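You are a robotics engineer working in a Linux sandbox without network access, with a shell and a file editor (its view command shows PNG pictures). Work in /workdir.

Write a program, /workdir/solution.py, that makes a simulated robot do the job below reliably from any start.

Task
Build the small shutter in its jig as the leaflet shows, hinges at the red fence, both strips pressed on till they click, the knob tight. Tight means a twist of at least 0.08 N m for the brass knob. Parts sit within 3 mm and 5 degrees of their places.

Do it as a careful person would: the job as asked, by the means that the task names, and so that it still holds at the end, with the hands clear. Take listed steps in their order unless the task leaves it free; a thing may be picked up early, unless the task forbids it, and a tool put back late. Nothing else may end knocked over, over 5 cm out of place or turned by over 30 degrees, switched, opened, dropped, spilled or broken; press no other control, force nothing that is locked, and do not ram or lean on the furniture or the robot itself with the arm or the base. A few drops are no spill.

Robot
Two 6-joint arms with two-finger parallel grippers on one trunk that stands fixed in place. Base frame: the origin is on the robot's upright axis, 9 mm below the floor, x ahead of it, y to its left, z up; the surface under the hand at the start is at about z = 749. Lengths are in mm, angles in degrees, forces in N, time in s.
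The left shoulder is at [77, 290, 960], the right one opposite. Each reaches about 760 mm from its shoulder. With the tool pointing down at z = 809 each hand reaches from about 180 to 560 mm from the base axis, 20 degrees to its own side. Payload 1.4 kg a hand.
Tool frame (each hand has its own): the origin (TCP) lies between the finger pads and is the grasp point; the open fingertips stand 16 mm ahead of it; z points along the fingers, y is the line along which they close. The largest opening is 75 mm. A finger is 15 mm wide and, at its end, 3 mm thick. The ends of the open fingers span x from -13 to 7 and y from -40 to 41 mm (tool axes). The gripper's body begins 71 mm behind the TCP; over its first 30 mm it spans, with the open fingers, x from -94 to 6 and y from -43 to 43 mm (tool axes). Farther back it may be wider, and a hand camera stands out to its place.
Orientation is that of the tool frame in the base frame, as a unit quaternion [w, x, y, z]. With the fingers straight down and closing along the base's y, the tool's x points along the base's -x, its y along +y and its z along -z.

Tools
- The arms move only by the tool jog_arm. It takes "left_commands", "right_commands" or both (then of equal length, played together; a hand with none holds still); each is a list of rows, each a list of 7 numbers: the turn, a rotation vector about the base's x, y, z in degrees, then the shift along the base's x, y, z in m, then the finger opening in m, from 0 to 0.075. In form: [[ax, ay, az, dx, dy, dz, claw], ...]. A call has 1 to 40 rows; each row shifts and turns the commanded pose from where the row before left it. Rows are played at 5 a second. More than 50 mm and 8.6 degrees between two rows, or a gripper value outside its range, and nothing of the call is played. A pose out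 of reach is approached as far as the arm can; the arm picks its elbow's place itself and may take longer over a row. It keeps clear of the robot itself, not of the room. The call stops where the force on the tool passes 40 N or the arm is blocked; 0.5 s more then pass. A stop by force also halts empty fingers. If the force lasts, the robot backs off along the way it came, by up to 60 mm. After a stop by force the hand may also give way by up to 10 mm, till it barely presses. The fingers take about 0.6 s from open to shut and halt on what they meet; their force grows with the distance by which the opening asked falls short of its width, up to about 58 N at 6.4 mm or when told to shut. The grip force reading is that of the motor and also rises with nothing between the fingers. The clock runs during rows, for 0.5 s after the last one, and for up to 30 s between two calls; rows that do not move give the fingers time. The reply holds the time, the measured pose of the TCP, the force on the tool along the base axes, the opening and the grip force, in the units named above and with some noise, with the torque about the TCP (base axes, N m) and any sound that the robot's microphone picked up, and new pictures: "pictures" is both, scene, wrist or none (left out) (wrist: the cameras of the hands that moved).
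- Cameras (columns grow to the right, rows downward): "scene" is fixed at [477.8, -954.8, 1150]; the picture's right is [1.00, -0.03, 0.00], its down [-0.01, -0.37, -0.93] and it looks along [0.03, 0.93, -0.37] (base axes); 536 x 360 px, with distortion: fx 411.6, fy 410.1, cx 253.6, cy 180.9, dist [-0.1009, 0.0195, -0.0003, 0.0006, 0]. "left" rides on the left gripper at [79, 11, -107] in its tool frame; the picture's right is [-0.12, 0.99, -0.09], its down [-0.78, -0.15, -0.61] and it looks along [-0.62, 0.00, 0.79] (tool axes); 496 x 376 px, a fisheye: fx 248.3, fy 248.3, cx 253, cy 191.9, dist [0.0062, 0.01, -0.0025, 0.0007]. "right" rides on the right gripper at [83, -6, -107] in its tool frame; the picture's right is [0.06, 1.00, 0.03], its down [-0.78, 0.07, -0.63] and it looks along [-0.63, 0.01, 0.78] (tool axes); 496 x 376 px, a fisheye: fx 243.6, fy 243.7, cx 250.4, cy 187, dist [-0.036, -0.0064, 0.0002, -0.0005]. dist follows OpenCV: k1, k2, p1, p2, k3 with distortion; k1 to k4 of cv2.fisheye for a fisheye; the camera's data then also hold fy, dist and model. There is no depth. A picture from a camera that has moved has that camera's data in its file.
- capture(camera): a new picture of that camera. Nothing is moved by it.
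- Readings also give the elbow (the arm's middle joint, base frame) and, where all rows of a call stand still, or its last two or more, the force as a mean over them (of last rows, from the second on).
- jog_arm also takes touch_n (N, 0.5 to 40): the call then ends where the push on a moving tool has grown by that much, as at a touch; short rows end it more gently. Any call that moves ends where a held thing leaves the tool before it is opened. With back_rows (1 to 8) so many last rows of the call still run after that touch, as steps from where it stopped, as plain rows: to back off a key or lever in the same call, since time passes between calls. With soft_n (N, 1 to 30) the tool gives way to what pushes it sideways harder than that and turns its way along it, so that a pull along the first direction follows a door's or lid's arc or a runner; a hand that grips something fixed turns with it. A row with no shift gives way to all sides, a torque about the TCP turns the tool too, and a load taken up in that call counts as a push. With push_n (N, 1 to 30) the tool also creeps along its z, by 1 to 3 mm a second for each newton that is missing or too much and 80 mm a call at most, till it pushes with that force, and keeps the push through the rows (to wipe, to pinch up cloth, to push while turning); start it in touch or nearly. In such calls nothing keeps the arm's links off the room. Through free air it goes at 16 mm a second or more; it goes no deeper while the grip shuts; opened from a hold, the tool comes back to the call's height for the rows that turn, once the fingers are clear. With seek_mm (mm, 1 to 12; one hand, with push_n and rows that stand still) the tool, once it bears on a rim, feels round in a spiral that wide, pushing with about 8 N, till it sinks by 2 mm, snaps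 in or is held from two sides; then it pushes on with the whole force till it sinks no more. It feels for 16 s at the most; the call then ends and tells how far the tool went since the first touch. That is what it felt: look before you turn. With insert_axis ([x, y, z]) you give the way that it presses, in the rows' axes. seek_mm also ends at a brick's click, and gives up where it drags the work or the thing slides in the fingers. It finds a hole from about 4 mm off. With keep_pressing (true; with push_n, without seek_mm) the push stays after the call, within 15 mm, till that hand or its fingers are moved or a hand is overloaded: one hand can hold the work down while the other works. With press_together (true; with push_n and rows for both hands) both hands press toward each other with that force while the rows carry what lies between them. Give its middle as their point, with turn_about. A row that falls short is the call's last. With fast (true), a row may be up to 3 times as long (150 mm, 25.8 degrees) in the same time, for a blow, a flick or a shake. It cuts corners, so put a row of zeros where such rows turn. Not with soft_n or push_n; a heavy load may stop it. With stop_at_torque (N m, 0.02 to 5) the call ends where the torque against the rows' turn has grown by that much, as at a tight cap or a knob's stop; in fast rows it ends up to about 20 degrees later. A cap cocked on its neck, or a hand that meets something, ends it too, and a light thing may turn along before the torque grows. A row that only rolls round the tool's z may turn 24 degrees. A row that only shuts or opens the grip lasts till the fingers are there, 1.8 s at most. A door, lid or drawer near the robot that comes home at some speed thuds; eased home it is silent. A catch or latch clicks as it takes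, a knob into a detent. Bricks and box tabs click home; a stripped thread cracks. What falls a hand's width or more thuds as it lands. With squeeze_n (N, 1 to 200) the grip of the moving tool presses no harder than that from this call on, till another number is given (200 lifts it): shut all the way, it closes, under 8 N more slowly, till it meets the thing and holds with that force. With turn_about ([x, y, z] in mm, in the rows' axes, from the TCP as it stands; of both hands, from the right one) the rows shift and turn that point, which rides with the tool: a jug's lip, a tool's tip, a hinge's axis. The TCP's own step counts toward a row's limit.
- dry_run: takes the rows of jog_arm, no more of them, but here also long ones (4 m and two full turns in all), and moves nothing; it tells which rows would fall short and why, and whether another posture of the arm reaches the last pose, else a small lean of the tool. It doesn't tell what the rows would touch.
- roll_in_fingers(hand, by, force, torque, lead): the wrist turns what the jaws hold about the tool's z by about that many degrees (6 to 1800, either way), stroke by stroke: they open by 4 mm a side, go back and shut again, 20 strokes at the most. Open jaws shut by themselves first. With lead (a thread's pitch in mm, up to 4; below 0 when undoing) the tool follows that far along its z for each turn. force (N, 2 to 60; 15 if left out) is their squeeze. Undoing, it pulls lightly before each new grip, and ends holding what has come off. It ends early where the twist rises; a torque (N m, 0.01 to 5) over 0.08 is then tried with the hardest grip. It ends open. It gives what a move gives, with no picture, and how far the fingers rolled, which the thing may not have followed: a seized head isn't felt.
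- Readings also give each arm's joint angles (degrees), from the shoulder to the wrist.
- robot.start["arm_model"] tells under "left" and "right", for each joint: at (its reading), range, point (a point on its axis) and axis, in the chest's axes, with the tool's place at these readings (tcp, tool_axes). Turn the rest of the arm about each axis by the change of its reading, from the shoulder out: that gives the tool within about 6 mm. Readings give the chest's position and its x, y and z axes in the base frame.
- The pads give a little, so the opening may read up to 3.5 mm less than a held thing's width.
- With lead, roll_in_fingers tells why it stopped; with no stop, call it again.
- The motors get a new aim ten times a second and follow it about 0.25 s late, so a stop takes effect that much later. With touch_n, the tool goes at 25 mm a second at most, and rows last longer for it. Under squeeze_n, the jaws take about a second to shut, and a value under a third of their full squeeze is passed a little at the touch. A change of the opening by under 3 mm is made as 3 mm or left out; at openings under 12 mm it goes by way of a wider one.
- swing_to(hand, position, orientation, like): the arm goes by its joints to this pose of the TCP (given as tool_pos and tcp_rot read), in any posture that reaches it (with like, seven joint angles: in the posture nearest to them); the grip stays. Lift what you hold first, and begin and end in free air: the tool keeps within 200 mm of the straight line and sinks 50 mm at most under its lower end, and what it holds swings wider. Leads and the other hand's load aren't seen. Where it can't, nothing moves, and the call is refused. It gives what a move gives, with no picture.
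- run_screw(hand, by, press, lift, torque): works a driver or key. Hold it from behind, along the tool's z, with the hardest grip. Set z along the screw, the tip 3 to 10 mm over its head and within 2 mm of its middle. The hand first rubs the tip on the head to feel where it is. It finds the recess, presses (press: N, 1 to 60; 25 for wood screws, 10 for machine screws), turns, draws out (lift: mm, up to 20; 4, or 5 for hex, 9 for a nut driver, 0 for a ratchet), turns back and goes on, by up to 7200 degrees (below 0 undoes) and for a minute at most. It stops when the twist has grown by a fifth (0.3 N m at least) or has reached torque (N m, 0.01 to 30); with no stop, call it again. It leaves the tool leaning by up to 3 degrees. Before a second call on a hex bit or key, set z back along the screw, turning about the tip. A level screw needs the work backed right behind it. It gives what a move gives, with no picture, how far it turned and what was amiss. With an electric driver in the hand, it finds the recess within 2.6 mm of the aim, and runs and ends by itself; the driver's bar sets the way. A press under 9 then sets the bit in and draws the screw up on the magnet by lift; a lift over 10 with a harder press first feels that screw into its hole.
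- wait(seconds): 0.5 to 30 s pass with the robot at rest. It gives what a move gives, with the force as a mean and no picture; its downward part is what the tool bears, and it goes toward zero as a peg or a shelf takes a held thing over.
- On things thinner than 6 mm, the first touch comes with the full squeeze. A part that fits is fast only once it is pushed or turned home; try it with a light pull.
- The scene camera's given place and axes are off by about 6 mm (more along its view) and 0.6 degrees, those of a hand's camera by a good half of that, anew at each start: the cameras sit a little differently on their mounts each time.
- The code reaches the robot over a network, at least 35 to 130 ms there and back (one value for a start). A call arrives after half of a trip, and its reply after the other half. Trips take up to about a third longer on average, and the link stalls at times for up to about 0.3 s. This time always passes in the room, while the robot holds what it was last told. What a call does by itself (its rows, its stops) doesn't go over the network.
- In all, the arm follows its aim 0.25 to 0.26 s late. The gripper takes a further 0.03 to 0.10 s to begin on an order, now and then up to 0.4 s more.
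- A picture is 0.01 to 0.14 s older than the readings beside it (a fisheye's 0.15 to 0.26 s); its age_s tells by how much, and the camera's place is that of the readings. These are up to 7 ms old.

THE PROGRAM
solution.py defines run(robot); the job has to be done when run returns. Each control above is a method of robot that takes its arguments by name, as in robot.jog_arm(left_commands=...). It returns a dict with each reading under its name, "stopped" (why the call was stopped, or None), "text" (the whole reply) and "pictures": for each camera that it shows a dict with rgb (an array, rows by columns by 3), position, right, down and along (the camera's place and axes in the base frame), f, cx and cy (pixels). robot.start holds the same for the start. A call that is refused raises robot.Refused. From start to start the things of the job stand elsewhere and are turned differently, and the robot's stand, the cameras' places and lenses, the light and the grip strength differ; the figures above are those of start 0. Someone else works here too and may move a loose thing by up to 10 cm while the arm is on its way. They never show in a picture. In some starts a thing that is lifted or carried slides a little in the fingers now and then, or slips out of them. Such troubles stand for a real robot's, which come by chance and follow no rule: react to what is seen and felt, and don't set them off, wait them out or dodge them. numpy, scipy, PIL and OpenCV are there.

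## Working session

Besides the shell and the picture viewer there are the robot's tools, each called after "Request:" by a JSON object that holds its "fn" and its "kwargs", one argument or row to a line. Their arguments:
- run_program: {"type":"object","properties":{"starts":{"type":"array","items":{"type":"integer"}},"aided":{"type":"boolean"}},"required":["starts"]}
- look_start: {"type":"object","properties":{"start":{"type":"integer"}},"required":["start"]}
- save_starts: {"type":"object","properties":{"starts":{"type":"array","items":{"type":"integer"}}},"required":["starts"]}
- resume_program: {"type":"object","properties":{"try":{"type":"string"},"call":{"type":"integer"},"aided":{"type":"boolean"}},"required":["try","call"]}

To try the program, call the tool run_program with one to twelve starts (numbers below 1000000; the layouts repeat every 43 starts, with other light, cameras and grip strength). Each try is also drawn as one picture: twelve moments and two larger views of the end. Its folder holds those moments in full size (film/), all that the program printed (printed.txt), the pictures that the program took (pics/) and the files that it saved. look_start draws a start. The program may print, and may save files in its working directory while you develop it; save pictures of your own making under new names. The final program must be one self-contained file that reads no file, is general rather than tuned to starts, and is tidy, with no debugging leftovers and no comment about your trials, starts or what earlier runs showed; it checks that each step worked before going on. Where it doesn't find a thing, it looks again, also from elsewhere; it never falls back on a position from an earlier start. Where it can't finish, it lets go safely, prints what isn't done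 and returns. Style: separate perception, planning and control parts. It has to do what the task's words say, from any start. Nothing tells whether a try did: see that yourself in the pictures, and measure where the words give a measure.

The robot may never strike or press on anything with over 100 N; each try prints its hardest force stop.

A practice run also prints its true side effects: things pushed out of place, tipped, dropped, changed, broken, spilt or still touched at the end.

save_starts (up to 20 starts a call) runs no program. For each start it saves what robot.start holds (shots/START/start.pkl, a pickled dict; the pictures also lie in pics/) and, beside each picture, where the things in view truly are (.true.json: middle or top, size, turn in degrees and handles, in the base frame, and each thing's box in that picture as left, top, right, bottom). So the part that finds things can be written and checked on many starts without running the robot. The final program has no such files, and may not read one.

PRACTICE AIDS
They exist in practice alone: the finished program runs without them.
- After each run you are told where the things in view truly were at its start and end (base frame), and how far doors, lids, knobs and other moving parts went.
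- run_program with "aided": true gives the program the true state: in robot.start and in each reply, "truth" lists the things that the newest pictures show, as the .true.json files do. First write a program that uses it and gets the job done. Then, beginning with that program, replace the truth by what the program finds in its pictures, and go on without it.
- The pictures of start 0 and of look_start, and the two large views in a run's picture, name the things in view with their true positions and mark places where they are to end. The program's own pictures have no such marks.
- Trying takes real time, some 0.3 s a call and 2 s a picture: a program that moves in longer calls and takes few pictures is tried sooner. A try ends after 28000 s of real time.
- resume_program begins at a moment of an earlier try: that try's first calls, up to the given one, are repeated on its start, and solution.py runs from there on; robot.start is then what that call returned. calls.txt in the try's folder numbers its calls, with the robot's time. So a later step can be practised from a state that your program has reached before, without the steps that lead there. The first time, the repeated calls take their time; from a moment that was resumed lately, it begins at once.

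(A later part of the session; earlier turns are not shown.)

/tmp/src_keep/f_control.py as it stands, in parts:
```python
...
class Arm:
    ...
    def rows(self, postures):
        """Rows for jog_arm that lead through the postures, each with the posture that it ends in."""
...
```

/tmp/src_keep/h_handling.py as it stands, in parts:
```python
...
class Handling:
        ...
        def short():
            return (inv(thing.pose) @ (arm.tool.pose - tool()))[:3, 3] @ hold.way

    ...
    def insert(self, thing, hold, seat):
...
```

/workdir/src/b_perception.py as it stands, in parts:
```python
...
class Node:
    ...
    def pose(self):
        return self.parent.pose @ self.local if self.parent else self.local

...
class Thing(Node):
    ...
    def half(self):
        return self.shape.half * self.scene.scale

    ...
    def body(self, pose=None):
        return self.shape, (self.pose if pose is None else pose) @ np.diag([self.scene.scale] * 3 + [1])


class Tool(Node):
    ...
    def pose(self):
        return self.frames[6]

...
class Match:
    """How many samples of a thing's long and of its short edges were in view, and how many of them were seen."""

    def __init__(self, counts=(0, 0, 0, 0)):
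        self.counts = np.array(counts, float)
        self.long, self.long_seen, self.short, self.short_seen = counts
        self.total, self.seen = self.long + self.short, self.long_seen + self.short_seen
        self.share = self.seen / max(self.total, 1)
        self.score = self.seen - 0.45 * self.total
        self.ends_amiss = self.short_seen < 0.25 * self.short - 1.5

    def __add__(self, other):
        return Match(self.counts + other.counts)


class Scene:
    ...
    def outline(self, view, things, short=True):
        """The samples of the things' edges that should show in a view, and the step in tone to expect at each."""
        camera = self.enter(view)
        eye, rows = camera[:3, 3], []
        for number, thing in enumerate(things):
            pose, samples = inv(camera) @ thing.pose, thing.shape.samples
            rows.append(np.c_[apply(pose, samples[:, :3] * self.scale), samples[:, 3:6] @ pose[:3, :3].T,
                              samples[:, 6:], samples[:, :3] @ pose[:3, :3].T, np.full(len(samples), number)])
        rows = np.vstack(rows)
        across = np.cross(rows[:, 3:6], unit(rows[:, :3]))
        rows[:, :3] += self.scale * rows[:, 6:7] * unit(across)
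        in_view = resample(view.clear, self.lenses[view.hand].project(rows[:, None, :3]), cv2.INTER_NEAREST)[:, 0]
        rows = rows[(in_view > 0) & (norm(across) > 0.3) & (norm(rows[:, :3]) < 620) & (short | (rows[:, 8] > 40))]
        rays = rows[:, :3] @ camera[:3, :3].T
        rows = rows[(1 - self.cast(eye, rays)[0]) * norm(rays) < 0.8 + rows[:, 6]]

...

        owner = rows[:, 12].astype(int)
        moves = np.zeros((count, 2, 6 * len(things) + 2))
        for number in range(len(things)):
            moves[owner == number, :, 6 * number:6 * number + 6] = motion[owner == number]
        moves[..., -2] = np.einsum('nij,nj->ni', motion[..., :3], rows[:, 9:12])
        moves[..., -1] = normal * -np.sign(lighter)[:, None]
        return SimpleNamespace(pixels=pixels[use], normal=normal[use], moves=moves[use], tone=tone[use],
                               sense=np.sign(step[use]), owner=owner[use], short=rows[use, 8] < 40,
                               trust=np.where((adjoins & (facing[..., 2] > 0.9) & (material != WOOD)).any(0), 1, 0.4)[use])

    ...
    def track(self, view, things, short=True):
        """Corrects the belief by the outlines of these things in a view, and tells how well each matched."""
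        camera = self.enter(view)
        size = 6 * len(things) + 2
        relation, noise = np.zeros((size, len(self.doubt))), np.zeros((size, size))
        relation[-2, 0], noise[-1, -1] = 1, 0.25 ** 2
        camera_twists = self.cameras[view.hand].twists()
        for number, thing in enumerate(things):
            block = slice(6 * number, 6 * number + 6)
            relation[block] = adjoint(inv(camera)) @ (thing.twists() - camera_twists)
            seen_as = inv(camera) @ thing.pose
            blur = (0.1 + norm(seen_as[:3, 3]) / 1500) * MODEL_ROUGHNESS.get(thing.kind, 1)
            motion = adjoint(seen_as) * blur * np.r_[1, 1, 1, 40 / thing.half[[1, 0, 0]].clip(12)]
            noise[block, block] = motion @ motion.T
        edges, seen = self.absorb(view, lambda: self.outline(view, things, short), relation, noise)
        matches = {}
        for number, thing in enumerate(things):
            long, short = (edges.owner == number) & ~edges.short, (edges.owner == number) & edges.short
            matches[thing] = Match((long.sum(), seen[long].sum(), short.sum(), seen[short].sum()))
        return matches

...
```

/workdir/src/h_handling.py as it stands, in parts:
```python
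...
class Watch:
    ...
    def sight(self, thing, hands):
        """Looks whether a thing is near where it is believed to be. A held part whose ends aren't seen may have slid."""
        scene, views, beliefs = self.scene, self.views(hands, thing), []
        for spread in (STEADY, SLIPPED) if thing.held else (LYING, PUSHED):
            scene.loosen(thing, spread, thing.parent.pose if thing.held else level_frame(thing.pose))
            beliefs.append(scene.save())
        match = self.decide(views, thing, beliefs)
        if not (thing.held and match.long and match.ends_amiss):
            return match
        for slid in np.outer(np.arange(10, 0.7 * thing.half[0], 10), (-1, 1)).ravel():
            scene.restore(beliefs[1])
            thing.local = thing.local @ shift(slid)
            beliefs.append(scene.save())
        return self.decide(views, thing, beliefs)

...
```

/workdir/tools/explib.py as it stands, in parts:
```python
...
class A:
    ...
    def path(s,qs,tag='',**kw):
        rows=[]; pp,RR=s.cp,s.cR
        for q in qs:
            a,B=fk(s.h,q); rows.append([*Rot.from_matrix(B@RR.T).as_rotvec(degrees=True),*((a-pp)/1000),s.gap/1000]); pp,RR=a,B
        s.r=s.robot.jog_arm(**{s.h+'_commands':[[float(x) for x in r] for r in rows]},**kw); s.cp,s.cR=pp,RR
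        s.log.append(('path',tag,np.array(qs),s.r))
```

View /workdir/view/o.png

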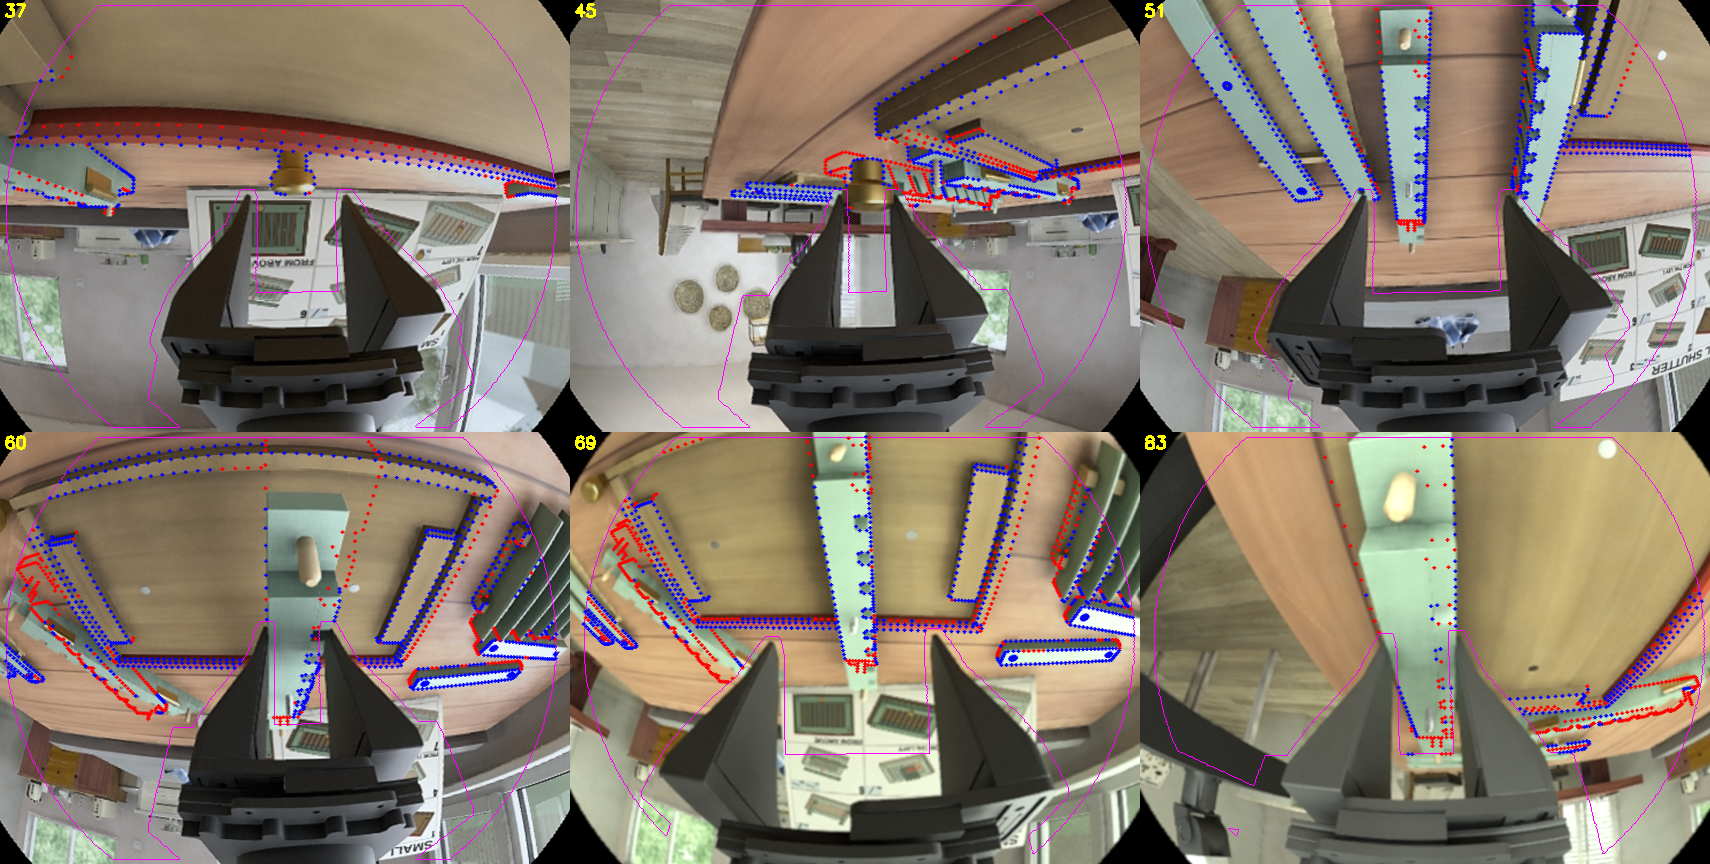

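```bash
cd /workdir && sed -n 150,373p src/a_geometry.py; grep -n "short" src/*.py | grep -v "^src/b_" | cut -c1-170
```

```text
    """A union of convex pieces, with sample points along the edges that a camera can see."""

    def __init__(self, half=(0, 0, 0)):
        self.half = np.array(half, float)
        self.corners, self.faces, self.material, self.creased, self.samples = [], [], [], [], []

    def hull(self, corners, material, creased=True):
        corners = np.array(list(corners), float)
        self.corners.append(corners)
        self.faces.append(np.unique(ConvexHull(corners).equations.round(5), axis=0))
        self.material.append(material)
        self.creased.append(creased)

    def box(self, xs, ys, zs, material, creased=True):
        self.hull(itertools.product(xs, ys, zs), material, creased)

    def line(self, start, end, radius=0.0, material=-1):
        """Sample rows: point, tangent, radius of a rounded edge, material to one side (for holes), length."""
        start, end = np.array(start, float), np.array(end, float)
        length = norm(end - start)
        count = max(1, int(length / np.clip(length / 8, 3, 7)))
        points = start + np.outer((np.arange(count) + 0.5) / count, end - start)
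        return np.c_[points, np.tile([*unit(end - start), radius, material, length], (count, 1))]

    def rounded(self, start, end, radius):
        self.samples += [self.line(start, end, radius), self.line(end, start, radius)]

    def rod(self, start, end, radius, material, outlined=True):
        across = np.linalg.svd([np.subtract(end, start)])[2][1:]
        ring = radius * turn('z', np.arange(8) * 45.0)[:, :2, 0] @ across
        self.hull(np.vstack([ring + start, ring + end]), material, creased=False)
        if outlined:
            self.rounded(start, end, radius)

    def hole(self, x, radius):
        for ring, z in itertools.product(turn('z', np.arange(10) * 36.0), (0, 2 * self.half[2])):
            tangent = ring[:3, 1] if z else -ring[:3, 1]
            self.samples.append([[*(ring[:3, 0] * radius + [x, 0, z]), *-tangent, 0, DARK, 2 * radius]])

    def finish(self):
        """Finds the creases and puts the origin in the middle of the main body."""
        most = max(len(faces) for faces in self.faces)
        self.planes = np.array([np.resize(faces, (most, 4)) for faces in self.faces], np.float32)
        for corners, faces in itertools.compress(zip(self.corners, self.faces), self.creased):
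            for one, two in itertools.combinations(faces, 2):
                ends = corners[np.abs(np.c_[corners, np.ones(len(corners))] @ np.c_[one, two]).max(1) < 0.01]
                if len(ends) == 2:
                    rows = self.line(*ends)
                    for a, b in ((one[:3], two[:3]), (two[:3], one[:3])):
                        beyond = 0.3 * unit(b - (a @ b) * a) - 0.03 * a
                        rows = rows[self.distance(rows[:, :3] + beyond) > 0]
                    self.samples.append(rows)
        middle = np.array([0, 0, self.half[2]])
        self.samples = np.vstack(self.samples)
        self.samples[:, :3] -= middle
        self.corners = [corners - middle for corners in self.corners]
        self.planes[..., 3] += self.planes[..., :3] @ middle
        self.material = np.array(self.material)
        self.points = np.vstack(self.corners + [self.samples[:, :3]])
        self.low, self.high = self.points.min(0), self.points.max(0)
        return self

    def distance(self, points):
        """Signed distance of points from the shape, a little short near corners."""
        return (self.planes[..., :3] @ points.T.astype(np.float32) + self.planes[..., 3:]).max(1).min(0)

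    def cast(self, origin, rays):
        """Which of the rays hit the shape, how far along, on which piece and on a face with which normal."""
        rays = np.where(rays == 0, 1e-9, rays)
        ends = (np.array([self.low, self.high]) - origin)[:, None] / rays
        index = np.flatnonzero(np.maximum(ends.min(0).max(1), 0) < ends.max(0).min(1))
        rate = self.planes[..., :3] @ rays[index].T.astype(np.float32) + np.float32(1e-12)
        along = -(self.planes @ np.r_[origin, 1]).astype(np.float32)[..., None] / rate
        entries = np.where(rate < 0, along, -np.inf)
        entry = entries.max(1)
        entry[(entry < 0) | (entry > np.where(rate > 0, along, np.inf).min(1))] = np.inf
        hit = np.flatnonzero(np.isfinite(entry.min(0)))
        piece = entry.argmin(0)[hit]
        return index[hit], entry[piece, hit], piece, self.planes[piece, entries[piece, :, hit].argmax(1), :3]


# The kit at its nominal size. Long parts lie along their x. The jig's y points to the red fence.
JIG_FLOOR, JIG_RIM = 10.0, 19.8
STILE_Y, STILE_TOP, LAP_TOP, DOWEL_X, DOWEL_TOP, STUD_TOP = 81.4, 29.8, 14.2, 138.65, 35.7, 45.5
SLOT_MOUTHS = -90.85 + 28.11 * np.arange(8)
SLOT_LEAN, SLAT_LEAN, KNOB_THREAD, KNOB_FALLEN = 28.0, 33.0, 4.0, 71.0
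RACK_PITCH, RACK_FLOOR, REST_TOP = 30.2, 5.7, 13.0


def stile_shape(hinged):
    shape = Shape((155, 15.5, STILE_TOP / 2))
    inner = -1 if hinged else 1
    slotted = (6.7 * inner, 15.5 * inner)
    shape.box((-122.1, 122.1), (-15.5 * inner, slotted[0]), (0, STILE_TOP), GREEN)
    shape.box((-122.1, 122.1), slotted, (0, 3.5), GREEN)
    slope = np.tan(np.radians(SLOT_LEAN))
    walls = [[(-122.1, 3.5), (-122.1, STILE_TOP)]]
    for mouth, side in itertools.product(SLOT_MOUTHS, (-1, 1)):
        walls.append([(mouth + side * width - slope * depth, STILE_TOP - depth)
                      for width, depth in ((5.3, 0), (3.25, 5.5), (3.25, STILE_TOP - 3.5))])
    walls.append([(122.1, 3.5), (122.1, STILE_TOP)])
    for left, right in zip(walls[::2], walls[1::2]):
        shape.hull([(x, y, z) for x, z in left + right for y in slotted], GREEN)
    for end in (-1, 1):
        shape.box((122.1 * end, 155 * end), (-15.5, 15.5), (0, LAP_TOP), GREEN)
        shape.rod((DOWEL_X * end, 0, LAP_TOP), (DOWEL_X * end, 0, DOWEL_TOP - 1), 3.8, WOOD)
        if hinged:
            shape.rod((62 * end, 18.5, 27), (103 * end, 18.5, 27), 3.0, BRASS, outlined=False)
            shape.box((62 * end, 103 * end), (15, 17), (12, 30.3), BRASS, creased=False)
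    if not hinged:
        shape.rod((0, 0, STILE_TOP), (0, 0, STUD_TOP), 2.5, STEEL, outlined=False)
    return shape.finish()


def bar_shape(half, holes):
    shape = Shape(half)
    shape.box((-half[0], half[0]), (-half[1], half[1]), (0, 2 * half[2]), GREEN)
    for x, radius in holes:
        shape.hole(x, radius)
    return shape.finish()


def slat_shape():
    shape = Shape((73.6, 2.5, 14))
    arc = [(2.5 * np.cos(a), 11.5 + 2.5 * np.sin(a)) for a in np.radians([0, 40, 75, 105, 140, 180])]
    section = [(y, 14 + z) for y, z in arc] + [(-y, 14 - z) for y, z in arc]
    shape.hull([(x, y, z) for x in (-73.6, 73.6) for y, z in section], GREEN, creased=False)
    for z in (2.5, 25.5):
        shape.rounded((-73.6, 0, z), (73.6, 0, z), 2.5)
    for x, (one, two) in itertools.product((-73.6, 73.6), zip(section, np.roll(section, 1, 0))):
        shape.samples.append(shape.line((x, *one), (x, *two)))
    return shape.finish()


def knob_shape(neck=8.6, head=13.3, under=13.6, rim=22.0, top=26.0):
    shape = Shape((head, head, 13))
    ring = turn('z', np.arange(20) * 18.0)[:, :3, 0]
    for profile in ((neck, 0), (neck, under)), ((head, under), (head, rim + 0.7), (10, top - 1.3), (4, top)):
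        shape.hull(np.vstack([ring * r + [0, 0, z] for r, z in profile]), BRASS, creased=False)
    for radius, low, high in ((neck, 0, under), (head, under, rim)):
        shape.rounded((0, 0, low), (0, 0, high), radius)
        circle = ring * (radius + 0.1) + [0, 0, low]
        shape.samples += [shape.line(*ends) for ends in zip(circle, np.roll(circle, 1, 0))]
    for spoke in turn('z', np.arange(20) * 18.0):
        shape.rounded(*apply(spoke, [[head - 2.6, -0.5, rim], [head - 2.6, 0.5, rim]]), 2.6)
    return shape.finish()


def jig_shape():
    shape = Shape((167.2, 109, 0))
    shape.box((-167.2, 167.2), (-109, 109), (0, JIG_FLOOR), WOOD)
    fence = [(0, JIG_FLOOR), (0, JIG_RIM - 3), (2.9, JIG_RIM), (11.6, JIG_RIM), (11.6, JIG_FLOOR)]
    for side in (-1, 1):
        shape.hull([(x, side * (97.4 + d), z) for x in (-167.2, 167.2) for d, z in fence], RED if side > 0 else WOOD)
        shape.hull([(side * (155.6 + d), y, z) for y in (-97.4, 97.4) for d, z in fence], WOOD)
        shape.hull([(side * x, end * (65.5 - d), z) for x in (125.8, 151.3) for end in (-1, 1) for d, z in fence[:3]],
                   WOOD)
    return shape.finish()


def stand_shape(half, floor, bars, top):
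    """A plate with two bars across the parts that it carries."""
    shape = Shape((*half, 0))
    shape.box((-half[0], half[0]), (-half[1], half[1]), (0, floor), WOOD)
    for side in (-1, 1):
        shape.box(np.multiply(bars, side), (-half[1], half[1]), (floor, top), WOOD)
    return shape.finish()


def leaflet_shape(half_width):
    """The leaning card and its prop, with room to spare at the top; the origin is the middle of its foot."""
    shape = Shape((half_width, 0, 0))
    profile = np.array([(1, 0, 0), (1.08, 0.5, 1.36), (1.08, 0.66, 1.36), (1, 0.98, 0)]) * half_width
    shape.hull([(side * x, y, z) for side in (-1, 1) for x, y, z in profile], PAPER)
    return shape.finish()


FINGER_OUTLINE = np.array([(6.4, 23.1, -50.5), (6.1, 14.85, -29.8), (5.9, 7.6, -11.9), (5.8, 2.75, 15.7),
                           (4.6, 0.6, 16.4), (-5.55, 0.4, 16.1), (-18.2, 0.37, 1.85), (-45, 2.1, -28.15)])
FINGERTIP = 16.0


def finger_shape(side):
    """One finger in tool axes, with its pad at y = 0."""
    shape = Shape()
    levels = [(FINGERTIP, -5.7, 3), (-12, -31, 7.6), (-29, -50, 15), (-40, -95, 20), (-52, -95, 24), (-71, -95, 26)]
    for pair in zip(levels, levels[1:]):
        shape.hull([(x, y * side, z) for z, back, thick in pair for x in (back, 6) for y in (0, thick)], DARK)
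    return shape.finish()


def palm_shape(camera):
    """The gripper's body and its camera, which has the given pose, in the tool frame."""
    shape = Shape()
    shape.box((-95, 9), (-45, 45), (-90, -56), DARK)
    shape.box((-76, -12), (-32, 32), (-200, -90), DARK)
    shape.box((-12, 80), (-12, 12), (-124, -108), DARK)
    shape.hull(apply(camera, list(itertools.product((-14, 14), (-14, 14), (-28, 0)))), DARK)
    return shape.finish()


def link_shape(xs, ys, zs):
    shape = Shape()
    shape.box(xs, ys, zs, DARK)
    return shape.finish()


SHAPES = {
    'hinged stile': stile_shape(True),
    'studded stile': stile_shape(False),
    'cross rail': bar_shape((96.9, 15.75, 7.55), [(-STILE_Y, 4.1), (STILE_Y, 4.1)]),
    'two-hole strip': bar_shape((155, 15.5, 3.5), [(-DOWEL_X, 4.1), (DOWEL_X, 4.1)]),
    'three-hole strip': bar_shape((155, 15.5, 3.5), [(-DOWEL_X, 4.1), (DOWEL_X, 4.1), (0, 3.2)]),
    'slat': slat_shape(),
    'knob': knob_shape(),
    'jig': jig_shape(),
    'rack': stand_shape((48.5, 118), RACK_FLOOR, (35, 48.5), 16.5),
    'rest': stand_shape((114, 57), 4, (105, 114), REST_TOP),
    'leaflet': leaflet_shape(340),
}
FINGERS = {side: finger_shape(side) for side in (-1, 1)}
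WRIST_MOTORS = link_shape((-92, 35), (-36, 36), (-105, 35))
FOREARM_TUBE = link_shape((-32, 32), (-35, 35), (-FOREARM - 30, 30))
CHEST = link_shape((-100, 135), (-410, 410), (870, 925))
src/a_geometry.py:97:    """Joint angles for one or many tool poses; NaN where the arm is too short."""
src/a_geometry.py:213:        """Signed distance of points from the shape, a little short near corners."""
src/c_finder.py:414:                scene.track(view, slats, short=False)
src/f_control.py:139:        """Lifts the tool straight up, and also inward where the arm is too short for that."""
src/h_handling.py:125:        def short():
src/h_handling.py:135:        trace('down', short(), to_twist(inv(tool()) @ arm.tool.pose))
src/h_handling.py:136:        if 0.7 + 0.15 * hold.depth < abs(short()) < 9:
src/h_handling.py:138:        if short() > 0.6 * hold.depth:
src/h_handling.py:139:            trace('!short', short())
```

```bash
cd /workdir && grep -n "\.long\|ends_amiss\|\.short\b\|short_seen\|long_seen" src/*.py | cut -c1-170; cat > /tmp/e.py <<'E'
import sys; sys.path.insert(0,'tools'); from ed import *
sub('b',"""                              samples[:, 6:], samples[:, :3] @ pose[:3, :3].T, np.full(len(samples), number)])""",
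"""                              samples[:, 6:], samples[:, :3] @ pose[:3, :3].T, np.full(len(samples), number),
                              (samples[:, 8] < 40) & (np.abs(samples[:, 0]) > thing.shape.half[0] - 34)])""")
sub('b',"short=rows[use, 8] < 40,","at_end=rows[use, 13] > 0,")
sub('b',"""            long, short = (edges.owner == number) & ~edges.short, (edges.owner == number) & edges.short
            matches[thing] = Match((long.sum(), seen[long].sum(), short.sum(), seen[short].sum()))""",
"""            body, ends = (edges.owner == number) & ~edges.at_end, (edges.owner == number) & edges.at_end
            matches[thing] = Match((body.sum(), seen[body].sum(), ends.sum(), seen[ends].sum()))""")
sub('b','''"""How many samples of a thing's long and of its short edges were in view, and how many of them were seen."""''','''"""How many edge samples along a thing's body and at its ends were in view, and how many of them were seen."""''')
sub('b',"""        self.long, self.long_seen, self.short, self.short_seen = counts
        self.total, self.seen = self.long + self.short, self.long_seen + self.short_seen""",
"""        self.body, self.body_seen, self.ends, self.ends_seen = counts
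        self.total, self.seen = self.body + self.ends, self.body_seen + self.ends_seen""")
sub('b',"self.short_seen < 0.25 * self.short - 1.5","self.ends_seen < 0.25 * self.ends - 1.5")
sub('h',"match.long and","match.body and")
E
python3 /tmp/e.py; cat src/c_finder.py
```

```text
src/b_perception.py:214:        self.long, self.long_seen, self.short, self.short_seen = counts
src/b_perception.py:215:        self.total, self.seen = self.long + self.short, self.long_seen + self.short_seen
src/b_perception.py:218:        self.ends_amiss = self.short_seen < 0.25 * self.short - 1.5
src/b_perception.py:496:            long, short = (edges.owner == number) & ~edges.short, (edges.owner == number) & edges.short
src/c_finder.py:192:                    if not self.overlaps(thing) and (kept or not (match.ends_amiss or self.seen_through(chosen[place], thing))):
src/h_handling.py:57:        if not (thing.held and match.long and match.ends_amiss):
src/h_handling.py:109:        if match.ends_amiss or match.total > 8 and match.share < (0.6 if thing.kind == 'knob' else 0.5):


class Plan:
    """The coolness of a level square around a point, merged from several views, as seen from above."""
    CELL, STEEPNESS = 2.5, 8

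    def __init__(self, scene, views, middle, reach, height):
        self.scene, self.middle, self.reach = scene, np.array(middle[:2]), reach
        x, y = np.meshgrid(*[np.arange(-reach, reach + 1, self.CELL) + m for m in self.middle])
        self.points = np.dstack([x, y, np.full_like(x, scene.table.pose[2, 3] + height)]).astype(np.float32)
        total, weights = 0, np.full(x.shape, 1e-9, np.float32)
        for view in views:
            camera = scene.enter(view).astype(np.float32)
            local = apply(inv(camera), self.points)
            pixels = scene.lenses[view.hand].project(local)
            steep = (camera[2, 3] - self.points[..., 2]) / norm(local)
            weight = resample(view.clear, pixels, cv2.INTER_NEAREST) * (steep > 0.3) * steep ** self.STEEPNESS
            total += weight * self.sample(view, pixels)
            weights += weight
        self.seen, self.values = weights > 1e-6, total / weights

    def sample(self, view, pixels):
        """The fingers are grey, so they show the picture's colour cast."""
        tone = view.tones[..., 1]
        return resample(tone, pixels) - np.median(resample(tone, self.scene.grey[view.hand][None]))

    def along(self, pose, xs, y):
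        cells = (apply(pose, np.c_[xs, 0 * xs + y, 0 * xs])[:, :2] - self.middle + self.reach) / self.CELL
        return resample(self.values, cells[None])[0]

    def layers(self, angles):
        values = np.where(self.seen, self.values, np.median(self.values[self.seen]) if self.seen.any() else 0)
        return [np.float32(values)] * len(angles)

    def spots(self, pattern, count, apart, sense=1, where=True):
        """Level poses at which a pattern, made of the means over boxes (x, y, length, width), scores best."""
        size, angles = len(self.values), np.arange(0, 180, 2.5)
        best, heading = np.full((size, size), -np.inf, np.float32), np.zeros((size, size))
        for angle, layer in zip(angles, self.layers(angles)):
            matrix = cv2.getRotationMatrix2D([self.reach / self.CELL] * 2, angle, 1)
            turned = cv2.warpAffine(sense * layer, matrix, (size, size), borderMode=cv2.BORDER_REPLICATE)

            def mean(x, y, length, width):
                box = cv2.blur(turned, [2 * int(side / self.CELL / 2) + 1 for side in (length, width)])
                return np.roll(box, (-round(y / self.CELL), -round(x / self.CELL)), (0, 1))

            score = cv2.warpAffine(pattern(mean), matrix, (size, size), flags=cv2.WARP_INVERSE_MAP | cv2.INTER_LINEAR)
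            heading[score > best] = angle
            best = np.maximum(best, score)
        return self.peaks(best * where, count, apart, heading)

    def peaks(self, scores, count, apart, heading=None):
        scores, found = scores * self.seen, []
        while len(found) < count and scores.max() > 0.04:
            cell = np.unravel_index(scores.argmax(), scores.shape)
            pose = shift(*self.points[cell][:2]) @ turn('z', 0 if heading is None else heading[cell])
            found.append((scores[cell], pose))
            scores[(np.abs(apply(inv(pose), self.points)[..., :2]) <= apart).all(-1)] = 0
        return found


class BluenessPlan(Plan):
    def sample(self, view, pixels):
        return resample(view.blueness, pixels) - np.median(resample(view.blueness, self.scene.grey[view.hand][None]))

    def yellow_spots(self, count, where):
        blue = np.where(self.seen, self.values, 9).clip(None, np.median(np.r_[0, self.values[where & self.seen]]))
        disc = cv2.getStructuringElement(cv2.MORPH_ELLIPSE, (17, 17))
        return self.peaks(where * cv2.GaussianBlur(cv2.morphologyEx(blue, cv2.MORPH_BLACKHAT, disc), (0, 0), 2.5), count, 25)


class EdgePlan(Plan):
    """The edges that no known thing explains, each as a complex number at twice the angle of its normal."""
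    STEEPNESS = 4

    def sample(self, view, pixels):
        known = self.scene.outline(view, [thing for thing in self.scene.known() if thing.kind not in FITTINGS[2:]])
        dashes = known.pixels[:, None] + known.normal[:, None, ::-1] * [[3, -3], [-3, 3]]
        unexplained = cv2.polylines(np.ones_like(view.clear), list(np.int32(dashes + 0.5)), False, 0, 3)
        tones = resample(view.tones, pixels)[..., :2]
        doubled = (cv2.Sobel(tones, -1, 1, 0) + 1j * cv2.Sobel(tones, -1, 0, 1)) ** 2 @ np.float32([1, 2])
        return doubled / (np.abs(doubled) + 0.3) * resample(unexplained, pixels, cv2.INTER_NEAREST)

    def layers(self, angles):
        return (np.float32(-(self.values * np.exp(-2j * np.radians(angle))).real) for angle in angles)

    def rings(self, radius, count, where):
        """Places around which edges go round on all sides."""
        offsets = self.CELL * (np.arange(-8, 9) + 1j * np.arange(-8, 9)[:, None])
        sectors = []
        for side in 1j ** np.arange(0, 4, 2 / 3):
            weight = np.exp(-((np.abs(offsets) - radius) / 2.2) ** 2) * (np.abs(np.angle(offsets / side)) < 0.7)
            kernel = np.exp(2j * np.angle(offsets)) * weight / weight.sum()
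            sectors.append(cv2.filter2D(self.values.real, -1, kernel.real) + cv2.filter2D(self.values.imag, -1, kernel.imag))
        return self.peaks(where * (np.mean(sectors, 0) + np.min(sectors, 0)), count, 12)


def bar_pattern(length, width):
    """A bar that is cooler than both its sides in each of its thirds, and cooler than what lies beyond its ends."""
    def score(mean):
        thirds = [mean(x, 0, length / 3, width - 4) for x in (-length / 3, 0, length / 3)]
        sides = [mean(0, y * (width / 2 + 9), length, 10) for y in (-1, 1)]
        ends = sum(mean(x * (length / 2 - 12), 0, 20, width - 4) - mean(x * (length / 2 + 12), 0, 20, width - 4)
                   for x in (-1, 1))
        return 0.7 * (np.minimum.reduce(thirds) - 0.7 * np.maximum(*sides) - 0.3 * np.minimum(*sides)) + 0.15 * ends
    return score


def frame_pattern(length, width):
    """Edges along the four sides of a bar."""
    def score(mean):
        sides = [mean(x * length / 4, y * width / 2, length / 2, 5) for x in (-1, 1) for y in (-1, 1)]
        ends = [mean(x * length / 2, 0, 5, width - 4) for x in (-1, 1)]
        return (sum(sides) + 2 * np.minimum.reduce(sides) - sum(ends)) / 8
    return score


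def comb_pattern(scale):
    """Eight slats side by side in their rack."""
    def score(mean):
        pitch, length = RACK_PITCH * scale, 140 * scale
        return (sum(mean(0, (k - 3.5) * pitch, length, 7) for k in range(8)) / 8
                - sum(mean(0, (k - 4) * pitch, length, 7) for k in range(9)) / 9)
    return score


ROUGHLY_LEVEL, TUMBLED = np.array([6, 4, 0.1, 0.1, 0.05, 1.5]), np.array([6, 4, 4, 9, 2.5, 2.5])
FIRST_SPREAD = {'jig': [8, 4, 0, 0.02, 0.02, 1.5], 'rack': [6, 5, 0, 0.02, 0.02, 1.5], 'slat': [3, 0.5, 0.3, 3, 0.1, 0.5],
                'knob': [3, 3, 0.1, 0.1, 0.1, 0], 'rest': np.zeros(6), 'leaflet': np.zeros(6)}


class Finder:
    """Finds things whose place isn't known: guesses from plans of the bench, each tested on the pictures."""

    def __init__(self, scene):
        self.scene, self.lead = scene, None

    def best_views(self, views, thing, count):
        """The views that together show most of a thing."""
        points, worth = apply(thing.body()[1], thing.shape.samples[::4, :3]), []
        for view in views:
            camera = self.scene.enter(view)
            local = apply(inv(camera), points)
            clear = resample(view.clear, self.scene.lenses[view.hand].project(local[:, None]), cv2.INTER_NEAREST)[:, 0]
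            worth.append(clear * (camera[2, 3] - points[:, 2]) ** 2 / norm(local) ** 3)
        worth, chosen = np.array(worth), []
        for _ in range(min(count, len(views))):
            chosen.append(worth.sum(1).argmax())
            worth *= np.where(worth[chosen[-1]] > 0, 0.5, 1)
            worth[chosen] = -1
        return [views[k] for k in chosen]

    def fit(self, views, thing, parent, local, spread):
        """Believes a guess, corrects it by the views, and tells how well it matches them."""
        self.scene.put(thing, parent, local, spread)
        return sum((self.scene.track(view, [thing])[thing] for view in views), Match())

    def overlaps(self, thing):
        """Whether a part is believed to be sunk in the bench or in another part."""
        core = apply(thing.pose, np.outer(np.linspace(-0.7, 0.7, 9), thing.half * [1, 0, 0]))
        others = [other.body() for other in self.scene.known() if other is not thing and other.kind not in FITTINGS]
        inside = sum(shape.distance(apply(inv(pose), core)) < 1 for shape, pose in others)
        return thing.kind != 'jig' and np.count_nonzero(inside + (core[:, 2] < self.scene.table.pose[2, 3])) > 3

    def seen_through(self, views, thing):
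        """Whether the views show edges that a part would hide if it lay on other parts as believed."""
        scene, before, body, matches = self.scene, self.scene.save(), Body(*thing.body()), []
        under = [other for other in scene.known()
                 if other is not thing and other.kind not in FITTINGS and body.room(Body(*other.body()), 4) < 4]
        if not under:
            return False
        for thing.found in (True, False):
            matches.append(sum((match for view in views for match in scene.track(view, under).values()), Match()))
            scene.restore(before)
        trace('through', thing.kind, matches[1].seen - matches[0].seen, matches[1].total - matches[0].total)
        return matches[1].score > matches[0].score + 8

    def settle_on(self, views, guesses, least=0.6, count=3):
        """Tries guesses (thing, parent, local pose, spread) on the views and keeps the best if it is good enough.

        Many guesses are first thinned out on fewer views. The place of the best is noted as a lead for a closer look.
        """
        scene, before, results, chosen = self.scene, self.scene.save(), [], {}
        for used, kept in ((1, 40), (2, 6), (count, 0)):
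            if len(guesses) > 1.5 * kept:
                results = []
                for guess in guesses:
                    thing, place = guess[0], tuple(np.round(guess[2][:2, 3] / 60))
                    scene.put(*guess)
                    chosen[place] = chosen.get(place) or self.best_views(views, thing, count)
                    match = self.fit(chosen[place][:used], *guess)
                    if not self.overlaps(thing) and (kept or not (match.ends_amiss or self.seen_through(chosen[place], thing))):
                        results.append((match, (thing, guess[1], thing.local, np.multiply(guess[3], 0.7)), kept or scene.save()))
                    scene.restore(before)
                results.sort(key=lambda result: -result[0].score * result[0].share)
                trace('guess', len(guesses), *['%s %s %d/%d' % (r[1][0].kind, r[1][2][:3, 3].round(), r[0].seen, r[0].total) for r in results[:4]])
                guesses = [result[1] for result in results[:kept]]
        self.lead = results[0][1][2][:3, 3] if results else None
        if results and results[0][0].share >= least and results[0][0].seen >= 12:
            scene.restore(results[0][2])
            return results[0][1][0]
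        return None

    def lying(self, thing, spot, height=0.0):
        return spot @ shift(z=thing.half[2] + height * self.scene.scale)

    def jig(self, views):
        """The jig is found by its red fence."""
        scene, fences = self.scene, []
        for view in views:
            plan = Plan(scene, [view], (500, 0), 450, JIG_RIM)
            fences += [(score, spot, view) for score, spot in plan.spots(bar_pattern(334, 12), 1, 0, sense=-1)]
        for _, spot, view in sorted(fences, key=lambda fence: -fence[0])[:3]:
            guesses = [(scene.jig, scene.table, spot @ turn('z', angle) @ shift(y=-104), FIRST_SPREAD['jig'])
                       for angle in (0, 180)]
            if self.settle_on([view], guesses, least=0.55):
                return

    def refit(self, views, prior, orders):
        """Fits the arms' errors and all known things anew. A false match misleads later ones, so orders are compared."""
        scene, results = self.scene, []
        scene.doubt, pull = prior[1].copy(), scene.pull_toward(prior)
        for thing in scene.known():
            scene.put(thing, thing.parent, thing.local, FIRST_SPREAD.get(thing.kind, ROUGHLY_LEVEL))
        things, start = [thing for thing in scene.known() if thing.kind not in FITTINGS[1:]], scene.save()
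        for _ in range(orders):
            scene.restore(start)
            score = 0
            for view in scene.random.permutation(views):
                before, match = scene.save(), sum(scene.track(view, things).values(), Match())
                score += match.score
                if match.share < 0.6:
                    scene.restore(before)
            results.append((score, scene.save()))
        trace('refit', [round(result[0]) for result in results])
        scene.restore(max(results, key=lambda result: result[0])[1])
        scene.nudge(scene.doubt @ pull)

    def unexplained(self, points, parts=True):
        """Which points are on the bench, in front of the leaflet and, if so asked, not on a known part."""
        on_jig = apply(inv(self.scene.jig.pose), points)
        free = (np.abs(on_jig[..., 0]) < 680) & (on_jig[..., 1] > -260) & (on_jig[..., 1] < 560)
        for thing in self.scene.known():
            local = apply(inv(thing.pose), points)
            if thing.kind == 'leaflet':
                free &= (local[..., 1] < 0) | (np.abs(local[..., 0]) > thing.half[0] + 0.1 * local[..., 1])
            elif parts and thing.kind not in FITTINGS:
                local = apply(inv(thing.pose), points * [1, 1, 0] + [0, 0, thing.pose[2, 3]])
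                free &= (np.abs(local) > thing.half + 5).any(-1)
        return free

    def leaflet(self, views):
        """The leaflet's foot is a long step from wood to plain paper behind the red fence."""
        scene, leaflet = self.scene, self.scene.all('leaflet')[0]
        plan = Plan(scene, views, apply(scene.jig.pose, [0, 280, 0]), 550, 0)
        on_jig = apply(inv(scene.jig.pose), plan.points)
        behind = (np.abs(on_jig[..., 0]) < 220) & (on_jig[..., 1] > 125) & (on_jig[..., 1] < 420)

        plan.values = plan.values.clip(np.percentile(plan.values[behind], 15), None)

        def foot(mean):
            steps = np.sort([mean(x, 6, 90, 8) - mean(x, -8, 90, 10) for x in (-135, -45, 45, 135)], 0)
            return np.maximum(steps[:3].mean(0), -steps[1:].mean(0))

        for score, spot in plan.spots(foot, 4, (100, 15), where=behind):
            facing = spot[:3, 1] @ scene.jig.pose[:3, 1]
            spot = spot @ turn('z', 180 * (facing < 0))
            xs = np.arange(-350, 351, 5.0)
            paper, wood = plan.along(spot, xs, 6), plan.along(spot, xs, -7)
            step = np.median((paper - wood)[40:100])
            if abs(facing) > 0.8 and step > 0.05:
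                plain = 0.5 - np.abs(paper - np.median(paper[40:100])) / step
                gain = np.cumsum(np.minimum(plain.clip(-0.5, 0.3), ((paper - wood) / step - 0.45).clip(-0.25)))
                width = xs - xs[:, None]
                merit = np.where((width > 370) & (width < 500), gain - gain[:, None], -np.inf)
                ends = xs[list(np.unravel_index(merit.argmax(), merit.shape))]
                leaflet.shape = leaflet_shape((np.ptp(ends) / 2 + 5) / scene.scale)
                scene.put(leaflet, scene.jig, inv(scene.jig.local) @ spot @ shift(ends.mean(), -2), np.zeros(6))
                return

    def knob(self, views, middle, reach, may_lie):
        """The knob is a small ring of edges or a yellow spot. It stands, unless it may lie and is clearly seen to."""
        scene, knob = self.scene, self.scene.all('knob')[0]
        plan = BluenessPlan(scene, views, middle, reach, 14)
        free = self.unexplained(plan.points)
        spots = plan.yellow_spots(2, free)
        for height, count in ((22, 4), (32, 2), (13, 2)):
            spots += EdgePlan(scene, views, middle, reach, height).rings(knob.half[0], count, free)
        guesses = [self.knob_guess(views, knob, spot, 0) for _, spot in spots]
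        if not self.settle_on(views, guesses, least=0.78 if may_lie else 0.66, count=4) and may_lie:
            guesses += [self.knob_guess(views, knob, spot, tilt) for _, spot in spots for tilt in (KNOB_FALLEN, 180)]
            self.settle_on(views, guesses, least=0.72, count=5)

    def knob_guess(self, views, knob, spot, tilt):
        """Breeds the pose near a spot at which the views together show the knob's outline best."""
        scene = self.scene
        scene.put(knob, scene.table, spot, np.zeros(6))
        views, knob.found = self.best_views(views, knob, 4), False
        draws = scene.random.uniform((-16, -16, -6, 0, -15), (16, 16, 3, 360, 15), (5000 if tilt % 180 else 1000, 5))
        for scatter in (1.5, 0.8, 0.4, 0):
            places = spot[:2, 3] + draws[:, :2]
            ground = self.ground(places)
            sunk, tipped = draws[:, 2] * (ground > 1), draws[:, 4] * (ground > 1)
            poses = shift(*places.T, ground + knob.half[2] + sunk) @ turn('z', draws[:, 3]) @ turn('x', tilt + tipped)
            best = np.argsort(-sum(self.contrast(view, knob, scene.table.pose @ poses) for view in views))[:20]
            draws = scene.random.normal(draws[best].repeat(30, 0), scatter * np.array([1, 1, 1, 7, 5]))
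        spread = [1, 1, 1, 3, 4, 0] if tilt % 180 or ground[best[0]] > 1 else [1.2, 1.2, 0.1, 0.1, 0.1, 0]
        return knob, scene.table, poses[best[0]], spread

    def contrast(self, view, thing, poses):
        """How clearly a view steps all around the outline of a small turned part, for each of many poses at one spot."""
        local = inv(self.scene.enter(view)) @ poses
        middle, axis = local[:, None, :3, 3], local[:, None, :3, 2]
        outward = unit(np.cross(middle[0], turn('z', np.arange(0, 360, 15))[:, :3, 0]))
        along, angles = (axis * outward).sum(-1, keepdims=True), np.arcsin(np.linspace(-1, 1, 41))
        profile = thing.shape.points[:, ::2] * self.scene.scale
        farthest = profile[(profile @ [np.cos(angles), np.sin(angles)]).argmax(0)][np.int32(20.5 + 20 * along[..., 0])]
        rim = middle + farthest[..., :1] * unit(outward - along * axis + 1e-9) + farthest[..., 1:] * axis
        inner, outer = (self.scene.lenses[view.hand].project(rim + side * outward * norm(middle[0]) / 220) for side in (-1, 1))
        lighter = resample(view.tones, outer)[..., 0] - resample(view.tones, inner)[..., 0]
        bluer = resample(view.blueness, outer) - resample(view.blueness, inner)
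        steps = np.tanh(np.abs(lighter) / 0.2) + np.tanh(bluer / 0.1)
        return np.where(resample(view.clear, inner, cv2.INTER_NEAREST), steps, 0.4).mean(1)

    def ground(self, places):
        """How high the known things rise above the bench at these places."""
        above = np.r_[places.mean(0), 3000]
        return 3000 * (1 - self.scene.cast(apply(self.scene.table.pose, above), np.pad(places, ((0, 0), (0, 1))) - above)[0])

    def resting(self, thing, spot, roll):
        """A guess of how a long part, rolled about its length, comes to rest when it is let down at a level spot."""
        half = np.abs(turn('x', roll)[:3, :3]) @ thing.half
        x, y = np.meshgrid(np.linspace(-1, 1, 61) * (half[0] - 6), np.linspace(-0.6, 0.6, 5) * half[1])
        ground = self.ground(apply(spot, np.c_[x.ravel(), y.ravel(), 0 * x.ravel()])[:, :2]).reshape(x.shape).max(0)
        slopes = np.linspace(-0.4, 0.4, 161)
        heights = (ground - slopes[:, None] * x[0]).max(1)
        k = (heights + 3 * np.abs(slopes)).argmin()
        local = spot @ shift(z=heights[k]) @ turn('y', -np.degrees(np.arctan(slopes[k]))) @ shift(z=half[2]) @ turn('x', roll)
        level = heights[k] < 0.5 and roll % 90 == 0
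        return thing, self.scene.table, local, np.abs(adjoint(turn('x', roll))) @ ROUGHLY_LEVEL if level else TUMBLED

    def stray(self, views, thing, middle, reach, likely=()):
        """Finds a long part at one of the likely poses, or else on any face, also on top of other things."""
        scene, length, spots = self.scene, 2 * thing.half[0], []
        guesses = [(thing, scene.table, inv(scene.table.pose) @ pose, [3, 1, 1, 2, 0.3, 0.5]) for pose in likely]
        if self.settle_on(views, guesses, least=0.8, count=5):
            return
        for height, (kind, pattern) in itertools.product((14, 34), ((Plan, bar_pattern), (EdgePlan, frame_pattern))):
            plan = kind(scene, views, middle, reach, height)
            free = self.unexplained(plan.points, parts=kind is Plan)
            for width in np.unique(np.round(thing.half[1:] / 2.5) * 5):
                for _, spot in plan.spots(pattern(length, width), 2, (length / 3, 12), where=free):
                    offsets = [np.abs(inv(other) @ spot)[[0, 1, 1], [3, 3, 0]] for other in spots]
                    spots += [spot] * all((offset > (9, 5, 0.06)).any() for offset in offsets)
        turns = (0, 180)[:1 + ('stile' in thing.kind)]
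        for spot, heading, half_roll, roll in itertools.product(spots, turns, turns, range(0, 180, 30)):
            guesses.append(self.resting(thing, spot @ turn('z', heading), half_roll + roll))
        self.settle_on(views, guesses, least=0.68, count=5)

    def recognise(self, views, thing):
        """Tells a long part's kind and heading by its top: a stud or hole in the middle, and slots along one side."""
        x, y = np.meshgrid(np.arange(-56, 57), [-11, 11, -3, -1.5, 0, 1.5, 3])
        points, marks = apply(thing.pose, np.dstack([x, y, 0 * y + thing.half[2]])), []
        slots = np.hanning(x.shape[1]) * np.exp(2j * np.pi * x[0] / np.diff(SLOT_MOUTHS)[0]) / 28
        for view in self.best_views(views, thing, 8):
            pixels = self.scene.lenses[view.hand].project(apply(inv(self.scene.enter(view)), points))
            if resample(view.clear, pixels, cv2.INTER_NEAREST).all():
                tones = resample(view.tones, pixels)[..., :2]
                odd = norm((tones[2:] - np.median(tones[2:, np.abs(x[0]) < 25], (0, 1))) * [1, 2])
                marks.append([np.mean(odd[:, np.abs(x[0]) <= 5] ** 2) ** 0.5, *np.abs(tones[:2, :, 0] @ slots)])
        if not marks:
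            return thing.kind, 0
        middle, *sides = np.median(marks[:4], 0)
        trace('marks', thing.kind, middle, *sides)
        if max(sides) < 0.08:
            return 'three-hole strip' if middle > 0.045 else 'two-hole strip', 0
        return 'studded stile' if middle > 0.045 else 'hinged stile', 180 * ((middle > 0.045) != (sides[1] > sides[0]))

    def parts(self, views, things, kind_of_plan, pattern, least):
        """Finds stiles, strips and rails that lie as they were laid out."""
        scene = self.scene
        plan = kind_of_plan(scene, views, apply(scene.jig.pose, [0, 80, 0]), 750, 20)

        def settle(spot, kinds, angles=(0, 180)):
            missing = {thing.kind: thing for thing in things if thing.kind.endswith(kinds) and not thing.found}
            guesses = [(thing, scene.table, self.lying(thing, spot @ turn('z', angle), REST_TOP * ('strip' in kind)),
                        ROUGHLY_LEVEL) for kind, thing in missing.items() for angle in angles[:1 + ('stile' in kind)]]
            return guesses and self.settle_on(views, guesses, least)

        for kinds, length in ((('stile', 'strip'), 310), (('rail',), 194)):
            free = self.unexplained(plan.points)
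            for _, spot in plan.spots(pattern(length * scene.scale, 32), 7, (length / 2, 24), where=free):
                before, thing = scene.save(), settle(spot, kinds)
                if thing and 'rail' not in kinds:
                    (kind, angle), spot = self.recognise(views, thing), shift(z=-thing.local[2, 3]) @ thing.local
                    if angle or kind != thing.kind:
                        scene.restore(before)
                        settle(spot, kind, [angle])

    def rack(self, views):
        """The slats look alike, so each likely place of their row is also tried one slat to either side."""
        scene, rack, slats = self.scene, self.scene.all('rack')[0], self.scene.all('slat')
        plan = Plan(scene, views, apply(scene.jig.pose, [0, 80, 0]), 750, 22)
        spots = plan.spots(comb_pattern(scene.scale), 2, (60, 45), where=self.unexplained(plan.points))
        before, pitch = scene.save(), RACK_PITCH * scene.scale
        results = [(0, before)]
        for (_, spot), aside in itertools.product(spots, (0, -pitch, pitch)):
            scene.restore(before)
            scene.put(rack, scene.table, spot @ shift(y=aside), FIRST_SPREAD['rack'])
            for k, slat in enumerate(slats):
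                scene.put(slat, rack, self.lying(slat, shift(y=(k - 3.5) * pitch), RACK_FLOOR), [0, 0.5, 0.3, 3, 0.1, 0.5])
            chosen = self.best_views(views, rack, 4)
            for view in chosen:
                scene.track(view, slats, short=False)
            matches = [self.fit(chosen, slat, rack, slat.local, [7, 0.5, 0.3, 3, 0.1, 0.3]) for slat in slats]
            trace('rack', rack.pose[:2, 3], aside, np.array([match.share for match in matches]))
            results.append((sum(match.share - 0.45 for match in matches), scene.save()))
        scene.restore(max(results, key=lambda result: result[0])[1])
        if rack.found:
            for slat in slats:
                scene.attach(slat, scene.table)
            self.refit_rack(views)

    def refit_rack(self, views):
        scene, rack, before = self.scene, self.scene.all('rack')[0], self.scene.save()
        if self.fit(self.best_views(views, rack, 5), rack, scene.table, rack.local, [3, 4, 0, 0.02, 0.02, 1]).share < 0.5:
            scene.restore(before)

    def rest(self):
        """The rest lies under the two strips."""
        scene, strips = self.scene, self.scene.all('strip')
        if all(strip.found for strip in strips):
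            local = strips[0].local.copy()
            local[:3, 3] = (strips[0].local[:3, 3] + strips[1].local[:3, 3]) * [0.5, 0.5, 0]
            scene.put(scene.all('rest')[0], scene.table, local, np.zeros(6))
```

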